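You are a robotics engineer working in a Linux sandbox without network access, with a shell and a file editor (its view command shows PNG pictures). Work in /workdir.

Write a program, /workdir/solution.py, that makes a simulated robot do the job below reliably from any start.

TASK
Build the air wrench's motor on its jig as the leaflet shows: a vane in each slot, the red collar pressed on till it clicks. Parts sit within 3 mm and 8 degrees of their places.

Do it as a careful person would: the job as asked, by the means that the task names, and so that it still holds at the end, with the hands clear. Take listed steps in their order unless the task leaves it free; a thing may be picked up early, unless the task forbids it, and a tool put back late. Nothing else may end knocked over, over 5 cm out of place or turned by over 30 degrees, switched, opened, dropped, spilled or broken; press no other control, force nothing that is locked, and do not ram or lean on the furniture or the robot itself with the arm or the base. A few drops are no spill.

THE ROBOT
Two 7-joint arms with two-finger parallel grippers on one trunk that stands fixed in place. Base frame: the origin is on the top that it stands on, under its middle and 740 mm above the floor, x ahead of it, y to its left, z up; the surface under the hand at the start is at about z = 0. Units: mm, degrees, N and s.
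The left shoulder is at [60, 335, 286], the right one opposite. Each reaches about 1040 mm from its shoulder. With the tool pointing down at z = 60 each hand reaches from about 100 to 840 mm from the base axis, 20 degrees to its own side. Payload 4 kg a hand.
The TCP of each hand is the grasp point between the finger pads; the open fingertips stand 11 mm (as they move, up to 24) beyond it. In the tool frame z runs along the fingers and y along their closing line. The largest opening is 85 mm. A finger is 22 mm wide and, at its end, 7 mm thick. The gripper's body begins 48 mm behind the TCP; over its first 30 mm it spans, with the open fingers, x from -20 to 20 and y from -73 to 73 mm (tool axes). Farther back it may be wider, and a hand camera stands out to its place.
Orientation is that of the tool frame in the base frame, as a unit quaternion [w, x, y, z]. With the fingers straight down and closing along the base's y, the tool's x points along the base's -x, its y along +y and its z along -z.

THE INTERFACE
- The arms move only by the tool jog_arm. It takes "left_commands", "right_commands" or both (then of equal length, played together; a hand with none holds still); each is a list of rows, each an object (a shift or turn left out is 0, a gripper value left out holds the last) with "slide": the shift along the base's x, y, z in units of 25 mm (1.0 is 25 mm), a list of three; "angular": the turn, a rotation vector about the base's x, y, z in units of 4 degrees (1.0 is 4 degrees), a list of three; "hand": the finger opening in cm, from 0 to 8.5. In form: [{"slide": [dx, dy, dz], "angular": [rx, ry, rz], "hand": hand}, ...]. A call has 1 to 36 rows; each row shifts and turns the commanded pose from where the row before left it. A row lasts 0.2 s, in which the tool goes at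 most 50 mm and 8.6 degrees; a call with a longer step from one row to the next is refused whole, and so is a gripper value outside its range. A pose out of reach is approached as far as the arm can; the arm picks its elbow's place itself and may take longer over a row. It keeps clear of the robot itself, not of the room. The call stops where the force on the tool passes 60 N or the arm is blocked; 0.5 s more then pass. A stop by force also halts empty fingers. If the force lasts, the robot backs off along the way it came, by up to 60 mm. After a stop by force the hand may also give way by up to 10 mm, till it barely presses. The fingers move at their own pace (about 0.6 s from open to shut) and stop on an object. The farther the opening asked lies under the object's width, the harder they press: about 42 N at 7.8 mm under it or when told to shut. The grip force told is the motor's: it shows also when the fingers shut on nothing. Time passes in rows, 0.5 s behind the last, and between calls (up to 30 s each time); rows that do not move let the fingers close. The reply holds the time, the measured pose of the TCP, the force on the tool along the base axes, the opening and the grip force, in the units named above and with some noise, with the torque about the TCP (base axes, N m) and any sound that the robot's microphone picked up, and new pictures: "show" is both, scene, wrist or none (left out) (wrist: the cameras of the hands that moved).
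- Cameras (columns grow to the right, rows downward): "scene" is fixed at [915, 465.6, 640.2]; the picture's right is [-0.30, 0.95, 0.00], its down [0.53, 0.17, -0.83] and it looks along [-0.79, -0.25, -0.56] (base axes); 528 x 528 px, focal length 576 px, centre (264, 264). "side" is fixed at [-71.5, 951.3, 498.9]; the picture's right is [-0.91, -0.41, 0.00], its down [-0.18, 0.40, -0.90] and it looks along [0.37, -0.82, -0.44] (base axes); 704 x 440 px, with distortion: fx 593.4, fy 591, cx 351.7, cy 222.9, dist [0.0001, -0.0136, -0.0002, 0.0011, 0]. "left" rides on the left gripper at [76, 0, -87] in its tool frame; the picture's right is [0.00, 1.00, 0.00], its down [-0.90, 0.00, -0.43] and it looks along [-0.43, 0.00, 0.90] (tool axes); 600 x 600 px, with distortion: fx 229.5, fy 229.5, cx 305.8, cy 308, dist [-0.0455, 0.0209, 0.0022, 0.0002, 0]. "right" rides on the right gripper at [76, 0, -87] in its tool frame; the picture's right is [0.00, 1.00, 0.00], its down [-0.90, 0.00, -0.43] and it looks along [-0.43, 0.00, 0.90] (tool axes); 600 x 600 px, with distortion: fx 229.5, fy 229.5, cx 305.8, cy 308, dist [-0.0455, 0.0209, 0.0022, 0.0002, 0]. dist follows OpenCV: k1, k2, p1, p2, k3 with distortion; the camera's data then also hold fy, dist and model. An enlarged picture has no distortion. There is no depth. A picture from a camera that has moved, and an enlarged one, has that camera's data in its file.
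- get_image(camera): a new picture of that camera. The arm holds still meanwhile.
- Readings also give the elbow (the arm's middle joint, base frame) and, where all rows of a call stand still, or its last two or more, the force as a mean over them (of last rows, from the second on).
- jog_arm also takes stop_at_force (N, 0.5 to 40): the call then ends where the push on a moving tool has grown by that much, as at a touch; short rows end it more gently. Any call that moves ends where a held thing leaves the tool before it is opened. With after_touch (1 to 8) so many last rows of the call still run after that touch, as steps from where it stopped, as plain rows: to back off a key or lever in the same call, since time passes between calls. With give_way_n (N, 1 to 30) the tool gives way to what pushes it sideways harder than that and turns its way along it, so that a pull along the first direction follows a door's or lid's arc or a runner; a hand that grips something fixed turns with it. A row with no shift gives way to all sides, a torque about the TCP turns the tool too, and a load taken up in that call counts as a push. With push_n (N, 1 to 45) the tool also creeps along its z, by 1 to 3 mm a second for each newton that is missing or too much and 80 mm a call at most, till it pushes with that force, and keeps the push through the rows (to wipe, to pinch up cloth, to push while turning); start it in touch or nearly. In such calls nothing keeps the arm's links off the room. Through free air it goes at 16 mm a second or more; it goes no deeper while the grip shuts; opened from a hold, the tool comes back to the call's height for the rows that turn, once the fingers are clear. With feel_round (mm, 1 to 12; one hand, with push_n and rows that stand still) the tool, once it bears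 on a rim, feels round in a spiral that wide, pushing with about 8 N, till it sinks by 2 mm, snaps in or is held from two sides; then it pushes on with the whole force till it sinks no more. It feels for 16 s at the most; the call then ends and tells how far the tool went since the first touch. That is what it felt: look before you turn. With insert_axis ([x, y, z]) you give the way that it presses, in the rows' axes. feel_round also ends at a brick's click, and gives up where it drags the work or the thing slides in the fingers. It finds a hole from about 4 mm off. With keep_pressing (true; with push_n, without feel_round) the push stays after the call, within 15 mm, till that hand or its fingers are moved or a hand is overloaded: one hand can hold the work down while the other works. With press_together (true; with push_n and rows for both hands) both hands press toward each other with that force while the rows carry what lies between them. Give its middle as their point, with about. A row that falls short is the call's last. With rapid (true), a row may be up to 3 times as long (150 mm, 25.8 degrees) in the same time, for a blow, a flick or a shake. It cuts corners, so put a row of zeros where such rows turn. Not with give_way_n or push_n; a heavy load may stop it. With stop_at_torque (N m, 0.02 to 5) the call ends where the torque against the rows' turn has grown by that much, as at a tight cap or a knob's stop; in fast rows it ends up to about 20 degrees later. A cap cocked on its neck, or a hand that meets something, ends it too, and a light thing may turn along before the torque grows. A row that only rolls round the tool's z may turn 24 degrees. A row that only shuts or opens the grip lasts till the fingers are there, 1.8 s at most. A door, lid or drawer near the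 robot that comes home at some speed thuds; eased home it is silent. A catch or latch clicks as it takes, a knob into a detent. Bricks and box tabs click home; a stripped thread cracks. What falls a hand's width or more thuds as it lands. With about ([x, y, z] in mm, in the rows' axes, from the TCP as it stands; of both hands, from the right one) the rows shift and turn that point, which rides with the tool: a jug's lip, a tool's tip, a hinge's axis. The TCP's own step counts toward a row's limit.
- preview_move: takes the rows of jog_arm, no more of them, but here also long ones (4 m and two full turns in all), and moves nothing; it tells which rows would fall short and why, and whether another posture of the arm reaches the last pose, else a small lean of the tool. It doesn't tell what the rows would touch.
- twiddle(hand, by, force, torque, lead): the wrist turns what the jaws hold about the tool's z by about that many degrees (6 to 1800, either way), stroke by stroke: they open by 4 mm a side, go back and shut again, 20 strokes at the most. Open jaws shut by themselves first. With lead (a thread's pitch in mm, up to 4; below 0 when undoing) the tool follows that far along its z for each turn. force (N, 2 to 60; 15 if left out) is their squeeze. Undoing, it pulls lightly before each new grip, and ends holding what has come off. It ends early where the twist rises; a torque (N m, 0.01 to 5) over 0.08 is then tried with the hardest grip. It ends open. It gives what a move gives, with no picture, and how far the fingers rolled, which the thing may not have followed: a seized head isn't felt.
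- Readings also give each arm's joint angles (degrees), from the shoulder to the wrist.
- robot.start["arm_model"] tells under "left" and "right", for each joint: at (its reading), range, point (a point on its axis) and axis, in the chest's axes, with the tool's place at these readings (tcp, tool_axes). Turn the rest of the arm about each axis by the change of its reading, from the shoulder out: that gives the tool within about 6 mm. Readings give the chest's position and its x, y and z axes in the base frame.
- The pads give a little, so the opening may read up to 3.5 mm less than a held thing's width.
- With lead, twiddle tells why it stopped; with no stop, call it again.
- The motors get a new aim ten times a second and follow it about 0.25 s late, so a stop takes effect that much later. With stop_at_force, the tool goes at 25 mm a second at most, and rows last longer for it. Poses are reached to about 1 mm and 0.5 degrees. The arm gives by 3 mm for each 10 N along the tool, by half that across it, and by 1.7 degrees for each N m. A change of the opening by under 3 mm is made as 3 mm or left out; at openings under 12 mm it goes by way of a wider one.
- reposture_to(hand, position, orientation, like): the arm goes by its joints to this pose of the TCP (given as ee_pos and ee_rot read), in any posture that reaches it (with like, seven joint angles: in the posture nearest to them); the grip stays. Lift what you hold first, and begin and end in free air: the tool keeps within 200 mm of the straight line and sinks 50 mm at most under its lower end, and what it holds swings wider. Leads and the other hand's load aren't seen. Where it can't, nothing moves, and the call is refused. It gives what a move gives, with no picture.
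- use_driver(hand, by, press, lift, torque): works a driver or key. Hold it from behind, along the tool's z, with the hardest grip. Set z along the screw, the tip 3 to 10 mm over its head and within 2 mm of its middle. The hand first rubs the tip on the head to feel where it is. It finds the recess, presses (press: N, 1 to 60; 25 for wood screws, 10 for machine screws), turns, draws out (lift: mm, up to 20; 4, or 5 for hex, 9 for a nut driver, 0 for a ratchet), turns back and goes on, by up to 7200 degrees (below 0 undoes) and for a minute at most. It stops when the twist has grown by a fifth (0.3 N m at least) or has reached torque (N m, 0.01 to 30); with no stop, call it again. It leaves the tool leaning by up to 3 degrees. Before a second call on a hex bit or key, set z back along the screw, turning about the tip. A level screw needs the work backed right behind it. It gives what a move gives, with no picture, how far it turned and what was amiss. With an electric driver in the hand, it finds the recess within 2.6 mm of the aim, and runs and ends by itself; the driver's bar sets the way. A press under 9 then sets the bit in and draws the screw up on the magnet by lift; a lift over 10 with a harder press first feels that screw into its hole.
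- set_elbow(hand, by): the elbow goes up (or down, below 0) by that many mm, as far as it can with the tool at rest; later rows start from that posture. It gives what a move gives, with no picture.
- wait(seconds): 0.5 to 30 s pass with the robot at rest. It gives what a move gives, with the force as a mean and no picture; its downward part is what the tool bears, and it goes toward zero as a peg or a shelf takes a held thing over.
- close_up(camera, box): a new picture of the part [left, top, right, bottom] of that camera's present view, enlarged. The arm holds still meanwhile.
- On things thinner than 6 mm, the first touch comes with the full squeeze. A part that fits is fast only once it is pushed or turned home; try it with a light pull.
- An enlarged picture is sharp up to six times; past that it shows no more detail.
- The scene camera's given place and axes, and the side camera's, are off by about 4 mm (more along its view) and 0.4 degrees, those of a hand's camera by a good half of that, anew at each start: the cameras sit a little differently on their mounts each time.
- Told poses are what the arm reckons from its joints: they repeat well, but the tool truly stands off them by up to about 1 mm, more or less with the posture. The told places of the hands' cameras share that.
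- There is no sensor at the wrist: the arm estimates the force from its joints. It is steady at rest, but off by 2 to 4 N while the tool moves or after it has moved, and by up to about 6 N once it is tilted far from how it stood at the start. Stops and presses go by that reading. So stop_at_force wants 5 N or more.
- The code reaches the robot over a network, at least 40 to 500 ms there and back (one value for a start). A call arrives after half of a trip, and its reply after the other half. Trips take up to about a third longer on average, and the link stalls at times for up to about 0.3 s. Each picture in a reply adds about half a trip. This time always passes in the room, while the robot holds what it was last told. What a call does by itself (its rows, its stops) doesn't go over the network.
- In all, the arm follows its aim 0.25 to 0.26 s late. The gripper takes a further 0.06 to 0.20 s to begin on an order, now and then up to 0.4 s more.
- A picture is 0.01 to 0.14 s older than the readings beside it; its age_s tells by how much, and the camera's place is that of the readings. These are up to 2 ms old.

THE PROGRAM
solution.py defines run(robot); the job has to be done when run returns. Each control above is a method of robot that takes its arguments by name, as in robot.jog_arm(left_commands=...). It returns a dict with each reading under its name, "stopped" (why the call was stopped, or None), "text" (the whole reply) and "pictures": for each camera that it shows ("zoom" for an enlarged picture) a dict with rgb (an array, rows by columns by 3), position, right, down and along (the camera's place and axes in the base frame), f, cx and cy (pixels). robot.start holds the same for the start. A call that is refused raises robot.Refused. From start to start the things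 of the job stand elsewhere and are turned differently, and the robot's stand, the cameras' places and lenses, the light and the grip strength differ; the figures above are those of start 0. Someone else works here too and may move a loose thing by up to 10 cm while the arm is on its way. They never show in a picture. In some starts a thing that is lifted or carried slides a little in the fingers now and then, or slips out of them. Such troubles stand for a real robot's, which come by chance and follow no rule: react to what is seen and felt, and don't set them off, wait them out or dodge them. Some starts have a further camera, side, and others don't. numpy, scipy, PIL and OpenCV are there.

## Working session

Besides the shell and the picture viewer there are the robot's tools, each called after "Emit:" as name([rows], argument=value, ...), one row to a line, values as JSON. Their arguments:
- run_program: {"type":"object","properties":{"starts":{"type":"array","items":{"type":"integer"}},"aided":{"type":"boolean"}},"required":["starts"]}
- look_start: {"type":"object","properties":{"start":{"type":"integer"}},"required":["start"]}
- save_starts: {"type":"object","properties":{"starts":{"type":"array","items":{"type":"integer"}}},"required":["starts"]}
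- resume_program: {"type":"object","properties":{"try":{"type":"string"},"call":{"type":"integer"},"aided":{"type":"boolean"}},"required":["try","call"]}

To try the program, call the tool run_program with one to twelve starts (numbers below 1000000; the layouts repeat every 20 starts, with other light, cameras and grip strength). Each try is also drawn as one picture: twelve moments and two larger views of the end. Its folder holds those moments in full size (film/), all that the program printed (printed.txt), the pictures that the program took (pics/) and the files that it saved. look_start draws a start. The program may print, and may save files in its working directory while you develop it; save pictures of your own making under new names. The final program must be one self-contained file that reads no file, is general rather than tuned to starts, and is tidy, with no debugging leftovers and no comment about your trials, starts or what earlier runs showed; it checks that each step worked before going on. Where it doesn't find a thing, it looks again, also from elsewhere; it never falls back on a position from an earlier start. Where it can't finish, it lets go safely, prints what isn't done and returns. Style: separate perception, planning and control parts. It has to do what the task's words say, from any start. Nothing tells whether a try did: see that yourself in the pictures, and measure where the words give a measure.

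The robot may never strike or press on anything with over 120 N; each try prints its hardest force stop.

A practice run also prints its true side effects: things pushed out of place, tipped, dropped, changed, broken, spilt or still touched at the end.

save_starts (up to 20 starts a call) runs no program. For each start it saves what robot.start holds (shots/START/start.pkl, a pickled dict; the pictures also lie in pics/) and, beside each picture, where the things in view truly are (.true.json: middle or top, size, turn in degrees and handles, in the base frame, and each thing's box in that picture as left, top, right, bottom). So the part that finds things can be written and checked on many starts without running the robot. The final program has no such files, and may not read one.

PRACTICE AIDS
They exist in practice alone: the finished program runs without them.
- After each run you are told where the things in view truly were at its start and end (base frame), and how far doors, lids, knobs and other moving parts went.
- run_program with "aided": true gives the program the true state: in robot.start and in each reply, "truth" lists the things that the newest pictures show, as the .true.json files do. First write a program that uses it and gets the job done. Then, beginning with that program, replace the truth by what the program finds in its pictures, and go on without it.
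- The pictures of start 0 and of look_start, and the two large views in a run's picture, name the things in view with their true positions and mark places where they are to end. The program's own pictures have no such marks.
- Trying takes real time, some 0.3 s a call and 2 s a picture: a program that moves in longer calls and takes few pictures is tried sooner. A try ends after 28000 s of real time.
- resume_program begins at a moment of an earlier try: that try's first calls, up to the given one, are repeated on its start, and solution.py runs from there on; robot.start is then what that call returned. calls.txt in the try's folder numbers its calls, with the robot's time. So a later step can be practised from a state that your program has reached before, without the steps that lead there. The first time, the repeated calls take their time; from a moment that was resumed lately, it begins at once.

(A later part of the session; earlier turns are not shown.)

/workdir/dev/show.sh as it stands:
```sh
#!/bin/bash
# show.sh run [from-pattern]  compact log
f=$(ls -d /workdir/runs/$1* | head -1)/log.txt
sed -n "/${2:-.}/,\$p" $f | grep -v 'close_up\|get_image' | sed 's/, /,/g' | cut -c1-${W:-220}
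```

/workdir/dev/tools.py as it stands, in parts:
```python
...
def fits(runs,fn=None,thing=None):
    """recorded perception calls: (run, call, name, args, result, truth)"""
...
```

```bash
cd /workdir
cat > dev/brief.sh <<'E'
#!/bin/bash
# brief.sh run [from]: log without plain moves
W=${W:-200} /workdir/dev/show.sh "$@" | sed 's/ q \[[^]]*\]//; s/  */ /g; s/\[ /[/g; s/ \]/]/g' | grep -v '^ #.* w [0-9.]* $\|set_elbow\|reposture_to\|^hunches\|^cal '
E
chmod +x dev/brief.sh; W=170 dev/brief.sh 025_start0 '== dowel' | head -150
```

```text
== dowel 0.0 @61 cpu 5 
plan left 2.5 lean 0 goal [316.54 259.94 14.]
confirm [365.38 409.46 8.] -269.85 was [366.75 409.28 8.] -269.85 fit 1.0 colours 1.0
ref None
hold [0.26 -0.07 96.04] moved [-0.02 -0.07 -0.26] [-0.05 -0.01 -0.] fit 0.97 true ([-0.8,-0.4,-0.2],0) tilt 0.18
mark jig [1.72 -0.24 0.] -0.17 fit 0.98
 #81 t123.9 l n7 {'stop_at_force': 14.0} [319.0,259.2,120.9] F [-0.2,-2.1,-3.1] w 4.8 stopped in row 3 (left hand): TOUCH 
lowered [319.63 259.03 24.86] [318.26 259.64 14.]
 #87 t132.6 l n15 {'stop_at_force': 7.0} [316.8,259.9,141.8] F [0.1,-0.4,0.9] w 0.0 stopped in row 9 (left hand): TOUCH 
touch 11.36
pressed -0.64 False
seat [0.5 -0.44 0.] [0. 0. 0.] fit 1.0 colours 1.0
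== bronze end plate 0.0 @100 cpu 6 dow(24,0,60 y-30 t1)
plan left 19.4 lean 20 goal [293.54 259.93 30.]
confirm [252.13 486.62 0.] -146.43 was [253.16 485.22 0.] -146.58 fit 0.77 colours 1.0
ref (array([-0.05, 0.02,-0.29]),array([-0.15,-0.33, 0.44]),0.76)
hold [8.72 -0.41 25.73] moved [0.03 -0.41 0.26] [-0.31 0.2 0.94] fit 0.84 true ([-1.0,0.0,-0.6],0) tilt 0.63
SETBACK it has slid too far in the fingers
== bronze end plate 0.0 @115 cpu 7 dow(24,0,60 y-30 t1)
hold [8.66 -0.09 25.93] moved [-0.06 0.33 0.21] [-0.17 -0.37 -0.24] fit 0.7 true ([-0.9,0.0,-0.8],0) tilt 0.66
hold [8.13 0.66 25.79] moved [-0.53 0.74 -0.14] [0.53 0.36 0.67] fit 0.91 true ([-1.0,0.2,0.3],0) tilt 0.47
lowered [373.31 60.26 0.08] [373.64 59.97 0.]
hold [8.88 0.28 25.69] moved [0.76 -0.38 -0.09] [-0.54 0.17 -1.16] fit 0.91 true ([-1.0,-0.3,-0.3],0) tilt 0.33
== bronze end plate 0.0 @127 cpu 9 dow(24,0,60 y-30 t1)
plan right 11.3 lean 0 goal [293.54 259.93 30.]
confirm [372.75 60.72 0.] 1.39 was [373.64 59.97 0.] 0.03 fit 0.96 colours 1.0
ref (array([0.17,-0.43,-0.63]),array([-0.09, 1.11, 0.21]),0.81)
hold [3.44 -0.32 26.26] moved [-0.62 -0.32 1.26] [-0.14 0.04 0.2] fit 0.95 true ([0.9,0.2,-0.6],0) tilt 0.41
mark jig [0.28 0.05 0.] 0.03 fit 0.95
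mark dowel [-1.08 0.37 0.] 0.0 fit 1.0
hold [3.44 0.07 25.65] moved [-0. 0.39 -0.61] [0.03 0.01 -0.22] fit 0.92 true ([0.8,0.2,-0.4],0) tilt 0.3
lowered [293.64 259.98 29.54] [293.82 259.98 30.]
hold [3.31 0.09 25.26] moved [-0.12 0.03 -0.39] [-0.07 -0.77 -0.57] fit 0.89 true ([1.4,-0.0,-0.6],0) tilt 0.96
seat [-0.07 0.15 0.26] [0.01 -0.17 -0.07] fit 1.0 colours 0.96
== rotor 30 @157 cpu 11 dow(24,0,60 y-30 t1) bro(1,0,38 y-0 t0)
plan left 3.4 lean 0 goal [293.54 259.93 33.]
confirm [296.54 548.56 0.] 45.6 was [297.35 547.39 0.] 45.54 fit 0.84 colours 0.73
ref (array([0.2 ,-0.03,-0.1]),array([-0.11, 0.18,-0.52]),0.92)
hold [0.57 0.21 85.65] moved [0.4 0.21 0.25] [-0.09 0.36 -0.6] fit 0.96 true ([-0.6,-0.4,-1.3],0) tilt 0.57
mark plate [1.71 -1.45 0.] 0.0 fit 1.0
lowered [295.25 258.63 32.65] [295.25 258.48 33.]
seat [0.88 -1.93 -0.3] [-0.2 -0.17 -0.09] fit 1.0 colours 0.75
== cylinder 0.0 @185 cpu 13 dow(24,0,60 y-30 t1) bro(1,0,38 y-0 t0) rot(1,-1,73 y-120 t0)
plan left 4.3 lean 0 goal [293.54 259.93 42.]
confirm [396. 179.66 0.] -152.77 was [402.96 175.91 0.] -160.42 fit 0.07 colours 0.0
SETBACK it isn't where it was
== cylinder 0.0 @190 cpu 14 dow(24,0,60 y-30 t1) bro(1,0,38 y-0 t0) rot(1,-1,73 y-120 t0)
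recognise cylinder True 0.49 [350.31 142.07 0.] [367.3 116.12 29.] -232 fit 0.33 colours 0.32
recognise cylinder False 0.44 [354.31 142.07 0.] [352.67 141.94 0.] -160 fit 0.79 colours 0.55
plan left 4.2 lean 0 goal [293.54 259.93 42.]
confirm [352.9 142.58 0.] -157.43 was [352.67 141.94 0.] -160.03 fit 0.92 colours 1.0
ref (array([0.14,0.24,0.53]),array([-0.04, 0.28,-0.]),0.98)
hold [0.44 -0.95 45.38] moved [0.18 -0.95 0.78] [0.13 0.36 -0.12] fit 0.98 true ([1.1,-0.1,-1.1],0) tilt 0.24
mark plate [1.61 -1.44 0.] 0.0 fit 1.0
mark rotor [0.38 -1.79 0.] -0.17 fit 0.98
mark dowel [0.32 -1.07 0.] 0.0 fit 1.0
hold [0.39 0.03 45.04] moved [-0.05 0.97 -0.34] [0.02 -0.1 0.04] fit 0.97 true ([1.2,-0.5,-0.8],0) tilt 0.2
hold [0.45 -0.3 44.7] moved [0.06 -0.32 -0.34] [-0.04 0.11 -0.] fit 0.97 true ([1.3,0.0,-0.3],0) tilt 0.3
lowered [295.03 258.92 41.4] [295.15 258.49 42.]
hold [0.49 0.05 44.76] moved [0.05 0.34 0.07] [0.05 0.09 -0.16] fit 0.94 true ([1.2,-0.4,-1.2],0) tilt 0.31
seat [1.3 0.17 0.9] [-0.26 -0.07 -1.39] fit 0.88 colours 0.94
== vane 30 @228 cpu 16 dow(24,-1,60 y-30 t1) bro(1,0,38 y-0 t0) rot(1,-1,73 y-120 t0) cyl(1,0,66 y-1 t0)
plan left 23.3 lean 0 goal [303.58 265.74 70.]
confirm [249.55 -11. 8.] 89.83 was [247.34 -10.35 8.] -269.96 fit 1.0 colours 1.0
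ref None
hold [-8.21 -0.16 62.46] moved [-0.06 -0.16 -0.29] [0.12 -0.08 -0.] fit 1.0 true ([0.2,-1.1,-0.8],1) tilt 0.49
mark rotor [0.7 -1.72 0.] 0.08 fit 0.9
lowered [305.31 265.09 69.63] [305.05 264.6 70.]
seat [1.38 -1.26 0.] [0. 0. -0.74] fit 1.0 colours 1.0
== vane -30 @251 cpu 17 dow(24,-1,60 y-30 t1) bro(1,0,38 y-0 t0) rot(1,0,73 y-120 t0) cyl(1,0,66 y-1 t0) van(11,6,67 y122 t0)
plan left 22.9 lean 0 goal [303.59 254.14 70.]
confirm [249.55 18.97 8.] 89.82 was [247.31 19.65 8.] -269.96 fit 1.0 colours 1.0
ref None
hold [-8.28 0.42 63.14] moved [0.05 0.42 0.08] [-0.61 0.07 -0.] fit 1.0 true ([-0.5,-1.0,-0.8],1) tilt 0.43
mark rotor [0.69 -1.77 0.] 0.12 fit 1.0
lowered [306.03 252.82 69.95] [305.07 252.95 70.]
seat [3.27 -0.8 0.] [0. 0. 1.75] fit 1.0 colours 1.0
== vane 90 @274 cpu 18 dow(24,-1,60 y-30 t1) bro(1,0,38 y-0 t0) rot(1,0,73 y-120 t0) cyl(1,0,66 y-1 t0) van(11,-7,67 y61 t0) van(11,6,67 y122 t0)
plan left 8.4 lean 0 goal [293.53 271.53 51.8]
confirm [249.58 49.06 8.] 89.76 was [247.29 49.65 8.] -269.96 fit 1.0 colours 1.0
ref None
hold [-8.33 0.29 62.87] moved [-0.09 0.29 -0.12] [-0.44 -0.13 0.] fit 1.0 true ([0.2,-0.1,-0.0],1) tilt 0.53
mark rotor [0.49 -1.69 0.] -0.51 fit 0.9
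lowered [294.89 270.24 50.71] [294.81 270.62 51.8]
seat [-0.89 -0.91 0.] [0. 0. -0.33] fit 1.0 colours 1.0
== vane -90 @298 cpu 19 dow(24,-1,60 y-30 t1) bro(1,0,38 y-0 t0) rot(1,-1,73 y-120 t0) cyl(1,0,66 y-2 t0) van(0,11,67 y180 t0) van(11,-7,67 y61 t0) van(11,6,67 y122 t0)
plan left 7.5 lean 0 goal [293.54 248.33 51.8]
confirm [249.54 79.18 8.] 89.86 was [247.27 79.65 8.] -269.96 fit 1.0 colours 1.0
ref None
hold [-8.55 -0.5 62.8] moved [0.09 -0.5 0.03] [0.6 0.13 0.] fit 1.0 true ([-0.7,-0.1,-1.4],1) tilt 0.61
mark rotor [0.42 -1.7 0.] 0.07 fit 1.0
lowered [295.08 246.44 53.71] [294.76 246.77 54.5]
seat [2.19 0.83 0.] [0. 0. 0.3] fit 1.0 colours 1.0
== vane 150 @322 cpu 20 dow(24,-1,60 y-30 t1) bro(1,0,38 y-0 t0) rot(1,-1,73 y-120 t0) cyl(1,0,66 y-2 t0) van(0,-13,67 y-0 t0) van(0,11,67 y180 t0) van(11,-7,67 y61 t0) v
plan right 10.1 lean 0 goal [283.49 265.73 51.8]
confirm [248.68 109.74 8.] -269.89 was [247.25 109.65 8.] -269.96 fit 1.0 colours 1.0
ref None
hold [-8.3 -0.74 64.36] moved [-0.26 -0.74 1.28] [0.15 -0.35 0.] fit 1.0 true ([-0.5,1.4,-1.1],0) tilt 0.19
mark rotor [-0.72 -0.45 0.] -0.08 fit 0.89
lowered [283.01 264.64 50.82] [282.83 265.13 51.8]
seat [1.24 0.99 0.] [0. 0. -0.65] fit 1.0 colours 1.0
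== vane -150 @352 cpu 21 dow(24,-1,60 y-30 t1) bro(1,0,38 y-0 t0) rot(1,-1,73 y-120 t0) cyl(1,0,66 y-2 t0) van(-10,6,67 y60 t0) van(0,-13,67 y-0 t0) van(0,11,67 y180 t0) 
plan right 7.5 lean 0 goal [283.5 254.13 51.8]
confirm [248.44 139.94 8.] -269.49 was [247.23 139.65 8.] -269.96 fit 1.0 colours 1.0
ref None
hold [-8. 0.75 63.06] moved [-0.06 0.75 0.59] [-0.83 -0.09 0.] fit 1.0 true ([-1.0,-0.9,-0.7],1) tilt 0.86
mark rotor [-0.36 -0.65 0.] 0.27 fit 0.82
lowered [282.98 253.4 51.2] [283.25 253.24 51.8]
seat [1.44 0.64 0.] [0. 0. -0.72] fit 1.0 colours 1.0
== alloy end plate 0.0 @376 cpu 22 dow(24,-1,60 y-30 t1) bro(1,0,38 y-0 t0) rot(1,-1,73 y-120 t0) cyl(1,0,66 y-2 t0) van(-10,-7,67 y120 t0) van(-10,6,67 y60 t0) van(0,-13
plan right 4.3 lean 0 goal [293.54 259.93 89.]
confirm [367.43 -43.67 0.] -24.31 was [365.81 -42.57 0.] -23.7 fit 0.92 colours 0.13
ref (array([-0.46,-0.39, 0.74]),array([-0.24,-0.32,-0.4]),0.99)
hold [-0.4 -0.91 22.51] moved [0.02 -0.91 0.21] [0.07 0.22 -0.64] fit 0.98 true ([-0.5,0.9,-0.2],0) tilt 0.39
mark shaft [-0.57 -0.46 0.] 0.0 fit 1.0
mark dowel [-0.45 -1.38 0.] 0.0 fit 1.0
hold [-0.34 -0.42 22.46] moved [0.06 0.49 -0.06] [-0. 0.56 -0.02] fit 0.96 true ([-0.4,1.3,-0.1],0) tilt 0.4
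hold [-0.35 -0.31 22.55] moved [-0.02 0.12 0.09] [0.17 -0.16 0.1] fit 0.97 true ([-0.2,0.9,0.2],1) tilt 0.27
lowered [293.18 259.51 89.06] [293.19 259.25 89.]
hold [-0.36 -0.21 22.66] moved [-0.01 0.1 0.11] [-0.13 -0.05 0.02] fit 0.97 true ([-0.5,0.7,-0.0],0) tilt 0.12
seat [-0.49 -0.54 -0.08] [0. 0.27 -2.08] fit 0.99 colours 0.43
== bearing 0.0 @404 cpu 24 dow(24,-1,60 y-30 t1) bro(1,0,38 y-0 t0) rot(1,-1,73 y-120 t0) cyl(1,0,66 y-2 t0) van(-10,-7,67 y120 t0) van(-10,6,67 y60 t0) van(0,-13,67 y-0 
plan right 14.4 lean 10 goal [293.54 259.93 99.4]
confirm [183.97 330.9 0.] 0.0 was [186.43 330.37 0.] 0.0 fit 0.97 colours 0.98
ref (array([0.07,-0.12, 0.28]),array([-0.46, 0.57,-0.]),0.95)
hold [6.76 -0.33 28.58] moved [0.06 -0.33 0.83] [-0.18 0.49 0.] fit 0.98 true ([1.9,0.3,-1.2],0) tilt 0.59
mark shaft [-0.04 -0.01 0.] 0.0 fit 1.0
lowered [294.17 260.06 108.97] [293.51 259.9 99.4]
mark shaft [-0.52 -0.19 0.] 0.0 fit 1.0
 #430 t663.6 r n18 {'stop_at_force': 7.0} [293.4,259.8,142.8] F [1.2,-1.2,-0.9] w 15.2 stopped in row 9 (right hand): TOUCH 
touch 17.22
pressed 0.22 False
seat [0.36 -0.36 0.] [0. 0. 0.] fit 0.99 colours 0.88
== collar 0.0 @452 cpu 26 dow(24,-1,60 y-30 t1) bro(1,0,38 y-0 t0) rot(1,-1,73 y-119 t0) cyl(1,0,66 y-2 t0) van(-10,-7,67 y120 t0) van(-10,6,67 y60 t0) van(1,-13,67 y-0 t
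plan right 7.5 lean 0 goal [293.54 259.93 101.]
confirm [149.52 -82.78 0.] 0.0 was [148.26 -82.23 0.] 0.0 fit 0.93 colours 1.0
ref (array([0. ,-0.41,-0.25]),array([-0.08, 0.02,-0.]),0.94)
hold [0.23 -0.32 27.08] moved [0.02 -0.32 -0.62] [-0.22 0.17 -0.] fit 0.98 true ([0.3,0.7,0.2],0) tilt 0.23
mark shaft [-0.11 -0.23 0.] 0.0 fit 1.0
lowered [293.87 260.58 103.32] [293.56 259.68 101.]
mark shaft [0.05 -0.47 0.] 0.0 fit 1.0
 #478 t733.5 r n12 {'stop_at_force': 7.0} [293.8,259.6,136.1] F [1.1,-1.5,0.3] w 15.6 stopped in row 12 (right hand): TOUCH 
touch 1.52
 #486 t744.4 r n3 [293.6,258.7,134.4] F [0.8,-2.7,21.6] w 16.0 ['heard: snap']
pressed -0.18 True
seat [-0.04 -0.39 0.] [0. 0. 0.] fit 0.98 colours 0.97
```

```bash
cd /workdir && ls && wc -l src/*.py && ls runs | tail -12
```

```text
build.py
dev
explore.py
geo.py
lib.py
pics
res.sh
runs
sheet.py
shots
solution.py
src
start0
v
  146 src/10_head.py
   85 src/11_shapes.py
   95 src/20_view.py
  133 src/21_patterns.py
  308 src/22_edges.py
   66 src/23_finding.py
   80 src/30_room.py
  330 src/31_plans.py
  260 src/40_arm.py
  197 src/41_scout.py
  251 src/42_job.py
 1951 total
020_start3
021_start3
022_start3
023_start3
024_start0
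024_start1
024_start2
024_start4
025_start0
025_start1
025_start2
025_start4
```

```bash
cd /workdir && cat src/42_job.py
```

```text
# ======================================================================================
# Control: the job
# ======================================================================================

class Job:
    TRIES = 12
    NUDGES = ((0, 0), (0, 0), (0.7, 0), (-0.7, 0), (0, 0.7), (0, -0.7))    # in the tool's x and y, after each miss
    PAST_GATE = 4.5
    LEEWAY = 1.8          # how far from its seat a part may end
    PRESSING_FORCE = 50.0
    SHAFT_GAP = 15.5      # the opening with which the fingers press beside the shaft

    def __init__(self, robot):
        self.crew = Crew(robot)
        self.bench, self.scout = self.crew.bench, Scout(self.crew)
        self.shunned, self.misses = [], Counter()    # what went wrong with the present part

    def do(self):
        self.scout.survey()
        for part in self.bench.parts:
            self.build_in(part)

    def build_in(self, part):
        self.shunned, self.misses = [], Counter()
        for arm in self.crew.arms.values():
            arm.clicked = False
        for _ in range(self.TRIES):
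            note("==", part.kind.name, part.angle, checkpoint(self))
            try:
                if not part.inserted:
                    self.bring(part)
                if part.inserted:
                    self.secure(self.crew.arms[self.crew.busy], part)
                    part.built = True
                    return
            except Setback as setback:
                print(f"{part.kind.name}: {setback}")
                note("SETBACK", setback)
                self.take_stock(part)
        raise Unfinished(f"the {part.kind.name} won't go in")

    def take_stock(self, part):
        """After a setback: if the part has left the fingers, notes where to look for it first."""
        arm = self.crew.holder()
        if arm is not None and not arm.grips():
            where = arm.pose @ arm.held
            arm.load, part.pose, self.scout.last_seen = None, part.pocket, origin(where)
            part.inserted = length((origin(where) - origin(self.bench.seat(part)))[:2]) < 5
            arm.grip(arm.load_width + RELEASE_GAP)

    def bring(self, part):
        """Takes the part into the motor or, if it can't go there as it is held, to where it can be taken better."""
        arm = self.crew.holder() or self.take(part)
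        goal = self.goal_for(arm, seat_goals(self.bench, part))
        if goal is None:
            self.put_down(arm)
        else:
            self.insert(arm, goal)

    def secure(self, arm, part):
        """Presses the part home if it is a push fit, and makes sure that it sits as it should."""
        there = not part.kind.pressed or self.press_home(arm, part)
        pose = self.scout.check_seat(arm, part) if there else None
        if pose is None:
            part.inserted, part.pose, self.scout.last_seen = False, part.pocket, origin(self.bench.jig)
            raise Setback("it isn't in the motor")
        part.pose = pose
        if pose[2, 3] > part.kind.seat + self.LEEWAY or tilt_of(pose) > 3:
            part.inserted, part.pose = False, upright(origin(pose), heading(pose))
            raise Setback("it stands proud")

    def take(self, part):
        """Picks the part up, if possible so that it can go straight into the motor. Gives the arm that has it."""
        if part.pose is None:
            self.scout.search(self.scout.last_seen)
        plan = self.plan_for(part)
        arm, width = self.crew.use(plan.side), grip_width(part.kind, part.lying)
        planned = part.pose
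        self.shunned.append(plan)
        self.crew.travel(arm, hover_over(part, planned @ plan.grasp), width + APPROACH_GAP)
        if not arm.can_follow(straight(arm.aim, raised(planned @ plan.grasp, TRAVEL_HEIGHT + 5), 35)):
            raise Setback("the arm couldn't lift it from there")
        self.shunned.pop()
        self.scout.confirm(arm, part)
        tool = part.pose @ plan.grasp
        arm.glide(raised(hover_over(part, tool), 6 - HOVER))
        arm.feel_along(straight(arm.aim, raised(tool, 3), 4) + straight(raised(tool, 3), tool, 1))
        if arm.pose[2, 3] > tool[2, 3] + 1.5:
            self.shunned.append(plan)
            raise Setback("the fingers met something on their way down")
        arm.grip(0)
        if abs(arm.opening - width + 1) > 2.5:
            arm.grip(width + APPROACH_GAP)
            raise Setback("the fingers didn't close on it")
        arm.load, arm.held, arm.load_width = part, inverse(plan.grasp), width
        arm.held[[0, 2], 3] = (inverse(arm.pose) @ part.pose)[[0, 2], 3]
        note("ref", reference(self, arm))
        arm.rise(part_shape(part.kind).at(part.pose).points[:, 2].min() + 20)
        return arm

    def plan_for(self, part):
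        def allowed(plan):
            return not any(plan.side == other.side and angle_between(plan.grasp, other.grasp) < 25 for other in self.shunned)

        crew = self.crew
        for goals in ([] if part.lying else [seat_goals]) + [lambda *given: resting_goals(*given, crew.reaches)]:
            plan = next(filter(allowed, transfers(self.bench, part, goals(self.bench, part), crew.reaches, crew.busy)), None)
            if plan is not None:
                note("plan", plan.side, round(plan.cost, 1), "lean", round(180 - tilt_of(plan.grasp)), "goal", origin(plan.goal))
                return plan
        raise Unfinished(f"there is no way to take the {part.kind.name}")

    def goal_for(self, arm, goals):
        """The best of the goals for the part as it sits in the fingers, or None."""
        arm.load.pose = arm.pose @ arm.held
        plans = transfers(self.bench, arm.load, goals, {arm.side: arm.reach}, arm.side, (arm.held, arm.load_width))
        return plans[0].goal if plans else None

    def put_down(self, arm):
        """Stands the part on the bench or in its pocket, to be taken anew."""
        part = arm.load
        self.scout.check_hold(arm)
        goal = self.goal_for(arm, resting_goals(self.bench, part, self.crew.reaches))
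        if goal is None:
            raise Unfinished(f"there is no place to put the {part.kind.name} down")
        self.crew.travel(arm, raised(goal, 30) @ inverse(arm.held))
        self.scout.check_hold(arm)
        mouth = {VANE: RACK_TOP, DOWEL: STAND_TOP}.get(part.kind, 0.0)
        self.pass_gate(arm, "rest", raised(goal, mouth - goal[2, 3]), goal[2, 3])
        self.set_down(arm, goal, 1.5)
        self.shunned = []

    def insert(self, arm, goal):
        """Takes the part in the fingers down into the motor and lets it go."""
        part, kind = arm.load, arm.load.kind
        self.crew.travel(arm, lookout(self.bench, arm.reach, kind, goal, arm.held))
        self.scout.check_hold(arm)
        goal = self.goal_for(arm, seat_goals(self.bench, part))
        if goal is None:
            raise Setback("it has slid too far in the fingers")
        way = gates(self.bench, part, goal, {mark: self.scout.sight(arm, mark) for mark in MARKS[kind]})
        arm.glide(raised(way[0], (arm.aim @ arm.held)[2, 3] - way[0][2, 3]) @ inverse(arm.held), 20)
        for number, gate in enumerate(way):
            self.pass_gate(arm, number, gate, goal[2, 3])
        last = raised(way[-1], goal[2, 3] - way[-1][2, 3])
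        self.set_down(arm, last, 1.5 if goal[2, 3] < kind.seat + 1 else 0.0, tight=kind.pressed)
        part.inserted = True

    def lower(self, arm, pose, force=Arm.TOUCH):
        """Takes the part in the fingers down to this pose, unless it touches."""
        tool = pose @ inverse(arm.held)
        if arm.aim[2, 3] > tool[2, 3] + 0.3:
            sideways = length((origin(tool) - origin(arm.aim))[:2])
            near = blend(tool, arm.aim, min(1.0, 3.0 / apart(tool, arm.aim)))
            arm.feel_along(straight(arm.aim, near, 1.5 if sideways > 1.5 else 4) + straight(near, tool, 0.8), force)

    def pass_gate(self, arm, name, gate, lowest):
        """Takes the part through one narrow place, and makes sure that it is through."""
        nudge = self.NUDGES[self.misses[name] % len(self.NUDGES)]
        gate = shift(*(nudge[0] * direction(heading(arm.aim) + 180) + nudge[1] * direction(heading(arm.aim) + 90))) @ gate
        above, last = (arm.aim @ arm.held)[2, 3] - gate[2, 3], gate[2, 3] - lowest < self.PAST_GATE
        # It lines up early, for the dowel is loose in its hole and easiest to set upright from high up.
        for height in [above - 8] * int(above > 13) + [2] + [-self.PAST_GATE] * (not last):
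            self.lower(arm, raised(gate, height))
        if not last and self.highest_edge(arm) > gate[2, 3] - 1.8:
            self.misses[name] += 1
            self.draw_out(arm)
            raise Setback("it didn't go in")

    def highest_edge(self, arm):
        """The height of the held part's underside. A wide one swings in the fingers before anything is felt."""
        if arm.load.kind.period != 360:
            return (arm.pose @ arm.held)[2, 3]
        pose = self.scout.check_hold(arm)
        return pose[2, 3] + PIN_OFFSET * np.sin(np.radians(tilt_of(pose)))

    def set_down(self, arm, pose, beyond, tight=False):
        """Lowers the part to this pose, or up to beyond it till it touches, and lets it go.

        A tight part is only started, as far as a light push takes it.
        """
        self.lower(arm, raised(pose, -beyond), 2 * Arm.TOUCH if tight else Arm.TOUCH)
        note("lowered", origin(arm.pose @ arm.held), origin(pose))
        if not tight and self.highest_edge(arm) > pose[2, 3] + 1.5:
            arm.feel_round()
            note("felt", origin(arm.pose @ arm.held), origin(pose))
            if self.highest_edge(arm) > pose[2, 3] + 1.5:
                self.misses["seat"] += 1
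                self.draw_out(arm)
                raise Setback("it sticks on its way down")
        self.let_go(arm, pose)

    def let_go(self, arm, pose):
        arm.load.pose, arm.load = pose, None
        arm.grip(arm.load_width + RELEASE_GAP)
        arm.rise(TRAVEL_HEIGHT)

    def draw_out(self, arm):
        """Sets the part upright and lifts it clear."""
        pose = arm.aim @ arm.held
        level = upright(origin(pose) + [0, 0, 3], heading(pose))
        arm.follow(straight(arm.aim, level @ inverse(arm.held), 1))
        arm.rise(TRAVEL_HEIGHT - 6)

    def press_home(self, arm, part):
        """Presses a part down to its seat with the fingertips. Tells whether they found anything to press."""
        kind = part.kind
        opening = 0.0 if kind is DOWEL else self.SHAFT_GAP
        home = pressing_pose(self.bench, part, opening, arm.reach, arm.aim @ turn(z=70 * self.misses["press"]))
        self.crew.travel(arm, raised(home, TRAVEL_HEIGHT - kind.top), opening)
        if kind is not DOWEL:
            home[:2, 3] = self.scout.sight(arm, "shaft")[:2, 3]
        arm.glide(raised(home, TRAVEL_HEIGHT - 4 - kind.top))
        touched = not arm.feel_along(straight(arm.aim, raised(home, -3), 1.5))
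        note("touch", arm.pose[2, 3] - home[2, 3])
        lowest = home[2, 3] - 3
        proud = arm.press(self.PRESSING_FORCE, lowest, lowest if kind is COLLAR else home[2, 3] + 1) - home[2, 3] if touched else -3
        note("pressed", proud, arm.clicked)
        arm.rise(TRAVEL_HEIGHT)
        if proud > self.LEEWAY or (kind is COLLAR and touched and not arm.clicked):
            self.misses["press"] += 1
            raise Setback("it isn't home yet")
        return proud > -3

    def clear(self):
        """Takes the hands away, after putting down what they still hold."""
        arm = self.crew.holder()
        if arm is not None:
            try:
                self.put_down(arm)
            except (Setback, Unfinished) as reason:
                print(f"Setting it down where it is: {reason}.")
        if arm is not None and arm.load is not None:
            arm.feel_along(straight(arm.aim, raised(arm.aim, -arm.shape().at(arm.aim).points[:, 2].min()), 4))
            self.let_go(arm, arm.pose @ arm.held)
        for arm in self.crew.arms.values():
            if not arm.parked:
                self.crew.park(arm)


def run(robot):
    job = Job(robot)
    for step in (job.do, job.clear):
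        try:
            step()
        except (Unfinished, Setback, robot.Refused) as reason:
            print(f"Stopped: {reason}.")
    left = [part.kind.name for part in job.bench.parts if not part.built]
    print("Not built in: " + ", ".join(left) + "." if left else "The motor is built.")
```

```bash
cd /workdir && cat src/41_scout.py
```

```text
# ======================================================================================
# Control: looking
# ======================================================================================

class Unfinished(Exception):
    """The job can't be taken any further."""


class Scout:
    """Takes the hands' cameras to where they see what the job needs to know."""

    def __init__(self, crew):
        self.crew, self.bench = crew, crew.bench
        self.last_seen = None    # where the part that went missing last was

    def survey(self):
        """Finds the jig and the leaflet, calibrates both cameras on the jig, and finds all the parts."""
        self._get_bearings()
        for side, sense in (("left", 1), ("right", -1)):
            self._calibrate(self.crew.use(side))
            for y in (110, 330):
                self._scan_from(origin(self.bench.jig @ shift(y=sense * y)), 290, (90, 270))
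        self.search(origin(self.bench.jig))

    def search(self, around):
        """Looks for all that is missing, first near the given place and then all over the bench."""
        grid = [origin(self.bench.jig @ shift(x, y)) for x in (-130, 110) for y in range(-400, 401, 160)]
        for place in [around] + sorted(grid, key=lambda place: length((place - around)[:2])):
            self._scan_from(place, 210, range(0, 360, 30))
        if self._missing():
            raise Unfinished("can't find the " + ", ".join(getattr(thing, "name", thing) for thing in self._missing()))

    def _missing(self):
        things = [name for name in ("rack", "stand") if name not in self.bench.fixtures]
        return things + [part.kind for part in self.bench.parts
                         if part.pose is None and (part.kind not in (DOWEL, VANE) or part.pocket is not None)]

    def _look(self, arm):
        """A wide picture, without the tall things that hide the bench."""
        view = arm.camera.wide()
        view.hide([outline for shape in self.crew.obstacles(arm) for outline in shape.outlines
                   if outline[:, 2].max() > TRAVEL_HEIGHT])
        return view

    def _recognise(self, arm, hunch):
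        middle, radius = hunch.shape.ball
        return recognise(arm.camera.close(middle, 2 * radius + 35), hunch, [arm.shape().at(arm.pose)])

    def _get_bearings(self):
        """Finds the jig and the leaflet. Till then the hands stay high and only draw back."""
        arms, fixtures = list(self.crew.arms.values()), self.bench.fixtures
        views, starts = [arm.camera.latest for arm in arms], [arm.pose for arm in arms]
        for x, aside in ((310, 0), (250, 120), (250, -120)):
            for arm, start in zip(arms, starts):
                arm.follow(straight(arm.aim, pointing_down([x, start[1, 3] + aside, 320], heading(start)), 35))
                views.append(self._look(arm))
            middle = np.mean([origin(start) for start in starts], axis=0)
            for hunch in hunches(Map(views, (x, middle[1]), (330, 500), 3.0), "jig", self.bench.robot):
                if "jig" not in fixtures:
                    pose = self._recognise(min(arms, key=lambda arm: apart(arm.pose, hunch.pose)), hunch)
                    fixtures.update({} if pose is None else {"jig": pose})
            if "jig" in fixtures:
                plan = Map(views, origin(self.bench.jig @ shift(x=100)), (420, 560), 4.0, unseen=0.5)
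                score, pose = plan.find(PATTERNS["leaflet"], heading(self.bench.jig) + np.arange(-20, 21, 2))[0]
                note("leaflet", score, origin(pose @ shift(x=96.5)), heading(pose))
                if score > 0.1:
                    fixtures["leaflet"] = pose
                    return
        raise Unfinished("can't find the jig and the leaflet")

    def _calibrate(self, arm):
        views, jigs = [], []
        centre = origin(self.bench.jig)
        azimuth = bearing_of(centre - arm.reach.shoulder)
        for roll in (60, 140, 220, 300)[::1 if arm.roll < 180 else -1]:
            tool = pointing_down([*centre[:2], 150], azimuth + roll) @ shift(x=-25)
            if not self._go(arm, tool):
                continue
            if not views:
                arm.camera.wide()
            view = arm.camera.close(centre + [0, 0, 20], 150)
            jig, fit = measure(view, "jig", self.bench.jig, 10, SMALL_TURNS, freedom=LOOSE)
            note("cal", origin(jig), heading(jig), fit)
            if fit > GOOD_FIT:
                views.append(view)
                jigs.append(jig)
        if len(views) < 2:
            raise Unfinished(f"can't calibrate the {arm.side} camera")
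        arm.camera.correction, self.bench.fixtures["jig"] = calibrate(views, jigs)
        note("CAL", arm.side, origin(arm.camera.correction), rotation_vector(arm.camera.correction), origin(self.bench.jig))

    def _go(self, arm, tool):
        """Travels to a pose that can be done without. Tells whether it got there."""
        try:
            if arm.reach.strain(tool) < np.inf:
                self.crew.travel(arm, tool)
                return True
        except Setback as setback:
            print(setback)
        return False

    def _scan_from(self, place, height, yaws):
        """If anything is missing, looks for it from above this place."""
        if not self._missing():
            return
        found = viewpoints(place, height, self.crew.reaches, self.bench.things(), heading(self.bench.jig) + np.array(yaws))
        for _, side, tool in sorted(found, key=lambda each: each[0] + 3 * (each[1] != self.crew.busy))[:3]:
            if self._go(self.crew.use(side), tool):
                self._scan(self.crew.arms[side])
                return

    def _scan(self, arm):
        view = self._look(arm)
        plan = Map([view], origin(view.pose), np.full(2, 0.8 * view.pose[2, 3]))
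        found = [hunch for thing in set(self._missing())
                 for hunch in hunches(plan, thing, self.bench.things(), heading(self.bench.jig))]
        note("hunches", [(getattr(h.thing, "name", h.thing)[:5] + "_" * h.lying, round(h.score, 2), *origin(h.pose)[:2].round().tolist()) for h in sorted(found, key=lambda hunch: -hunch.score) if h.score > 0.02])
        for hunch in sorted(found, key=lambda hunch: -hunch.score):
            missing = self._missing()
            if hunch.lying and any(thing in FIXTURE_SHAPES for thing in missing):
                continue    # a fixture can look like a lying part
            if hunch.score > 0.06 and hunch.thing in missing and hunch.shape.gaps(self.bench.things()).min() > -6:
                pose = self._recognise(arm, hunch)
                if pose is not None:
                    self.bench.enter(hunch.thing, pose)

    def confirm(self, arm, part):
        """From just above a loose part, measures where exactly it is."""
        kind, screens = part.kind, [arm.shape().at(arm.pose)]
        if part.lying:
            middle, radius = part_shape(kind).at(part.pose).ball
            view = arm.camera.close(middle, 2 * radius + 20)
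            pose, fit = measure_lying(view, kind, part.pose @ inverse(kind.lying), 5)
            colours = likeness(view, lying_pattern(kind), pose @ inverse(kind.lying))
        else:
            view = arm.camera.close(origin(part.pose @ shift(z=kind.height)), 2 * max(kind.bulk)[0] + 30)
            pose, fit = measure(view, kind, part.pose, 6, SMALL_TURNS if kind.period else (0,), screens)
            colours = likeness(view, PATTERNS[kind][:1], pose)
        note("confirm", origin(pose), heading(pose), "was", origin(part.pose), heading(part.pose), "fit", fit, "colours", colours)
        if fit < GOOD_FIT or colours < 0.02:
            self.last_seen, part.pose = origin(part.pose), None
            raise Setback("it isn't where it was")
        if part.pose is part.pocket:
            part.pocket = pose
        part.pose = pose

    def check_hold(self, arm):
        """Measures how the part sits in the fingers now, and gives its pose."""
        kind = arm.load.kind
        middle, radius = part_shape(kind).at(arm.pose @ arm.held).ball
        view = arm.camera.close(middle, min(2 * radius + 25, 100))
        held, fit = measure_held(view, kind, arm.pose, arm.held, arm.opening, self.bench.motor())
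        note("hold", origin(held), "moved", origin(held) - origin(arm.held), rotation_vector(held @ inverse(arm.held)), "fit", fit, "true", true_offset(kind, arm.pose @ held, arm.pose), "tilt", tilt_of(arm.pose @ held))
        if fit < GOOD_FIT:
            raise Setback("can't see how it sits in the fingers")
        arm.held = held
        return arm.pose @ held

    def _view_of_top(self, arm, thing, pose):
        edges = moved(pose, outline_of(thing).points)
        return arm.camera.close(edges.mean(axis=0), np.ptp(edges, axis=0).max() + 28)

    def sight(self, arm, mark):
        """From above the motor, measures the jig, the rotor's shaft or a part that is built in."""
        part = None if mark == "jig" else self.bench.part({"shaft": ROTOR, "plate": BRONZE}.get(mark, mark))
        expected = self.bench.jig if part is None else self.bench.seat(part)
        pose, fit = measure(self._view_of_top(arm, mark, expected), mark, expected, 6 if mark is DOWEL else 3,
                            any_turns(ROTOR) if mark is ROTOR else SMALL_TURNS,
                            [arm.shape().at(arm.pose), *self.bench.motor(without=part)])
        note("mark", getattr(mark, "name", mark), origin(inverse(expected) @ pose), heading(inverse(expected) @ pose), "fit", fit)
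        if fit < GOOD_FIT:
            raise Setback(f"can't see the {getattr(mark, 'name', mark)}")
        return pose

    def _around_motor(self, arm):
        """Takes the camera to one place above the motor after another, beginning with where it is."""
        centre = origin(self.bench.jig)
        if length((origin(arm.pose) - centre)[:2]) < 90:
            yield
        for swing, ahead in ((0, 76), (100, 20), (-100, 20)):
            yaw = bearing_of(centre - arm.reach.shoulder) + np.clip(arm.roll, 160, 200) + swing
            if self._go(arm, pointing_down([*centre[:2], 155], yaw) @ shift(x=-ahead)):
                yield

    def check_seat(self, arm, part):
        """The pose of a part that was let go into the motor, or None if it isn't to be seen there."""
        kind, seat = part.kind, self.bench.seat(part)
        for _ in self._around_motor(arm):
            view = self._view_of_top(arm, kind, seat)
            pose, fit = measure_built(view, kind, seat, [arm.shape().at(arm.pose), *self.bench.motor(without=part)])
            colours = likeness(view, PATTERNS[kind][:1], pose)
            note("seat", origin(inverse(seat) @ pose), rotation_vector(inverse(seat) @ pose), "fit", fit, "colours", colours)
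            if fit > GOOD_FIT and colours > 0.02:
                return pose
        return None
```

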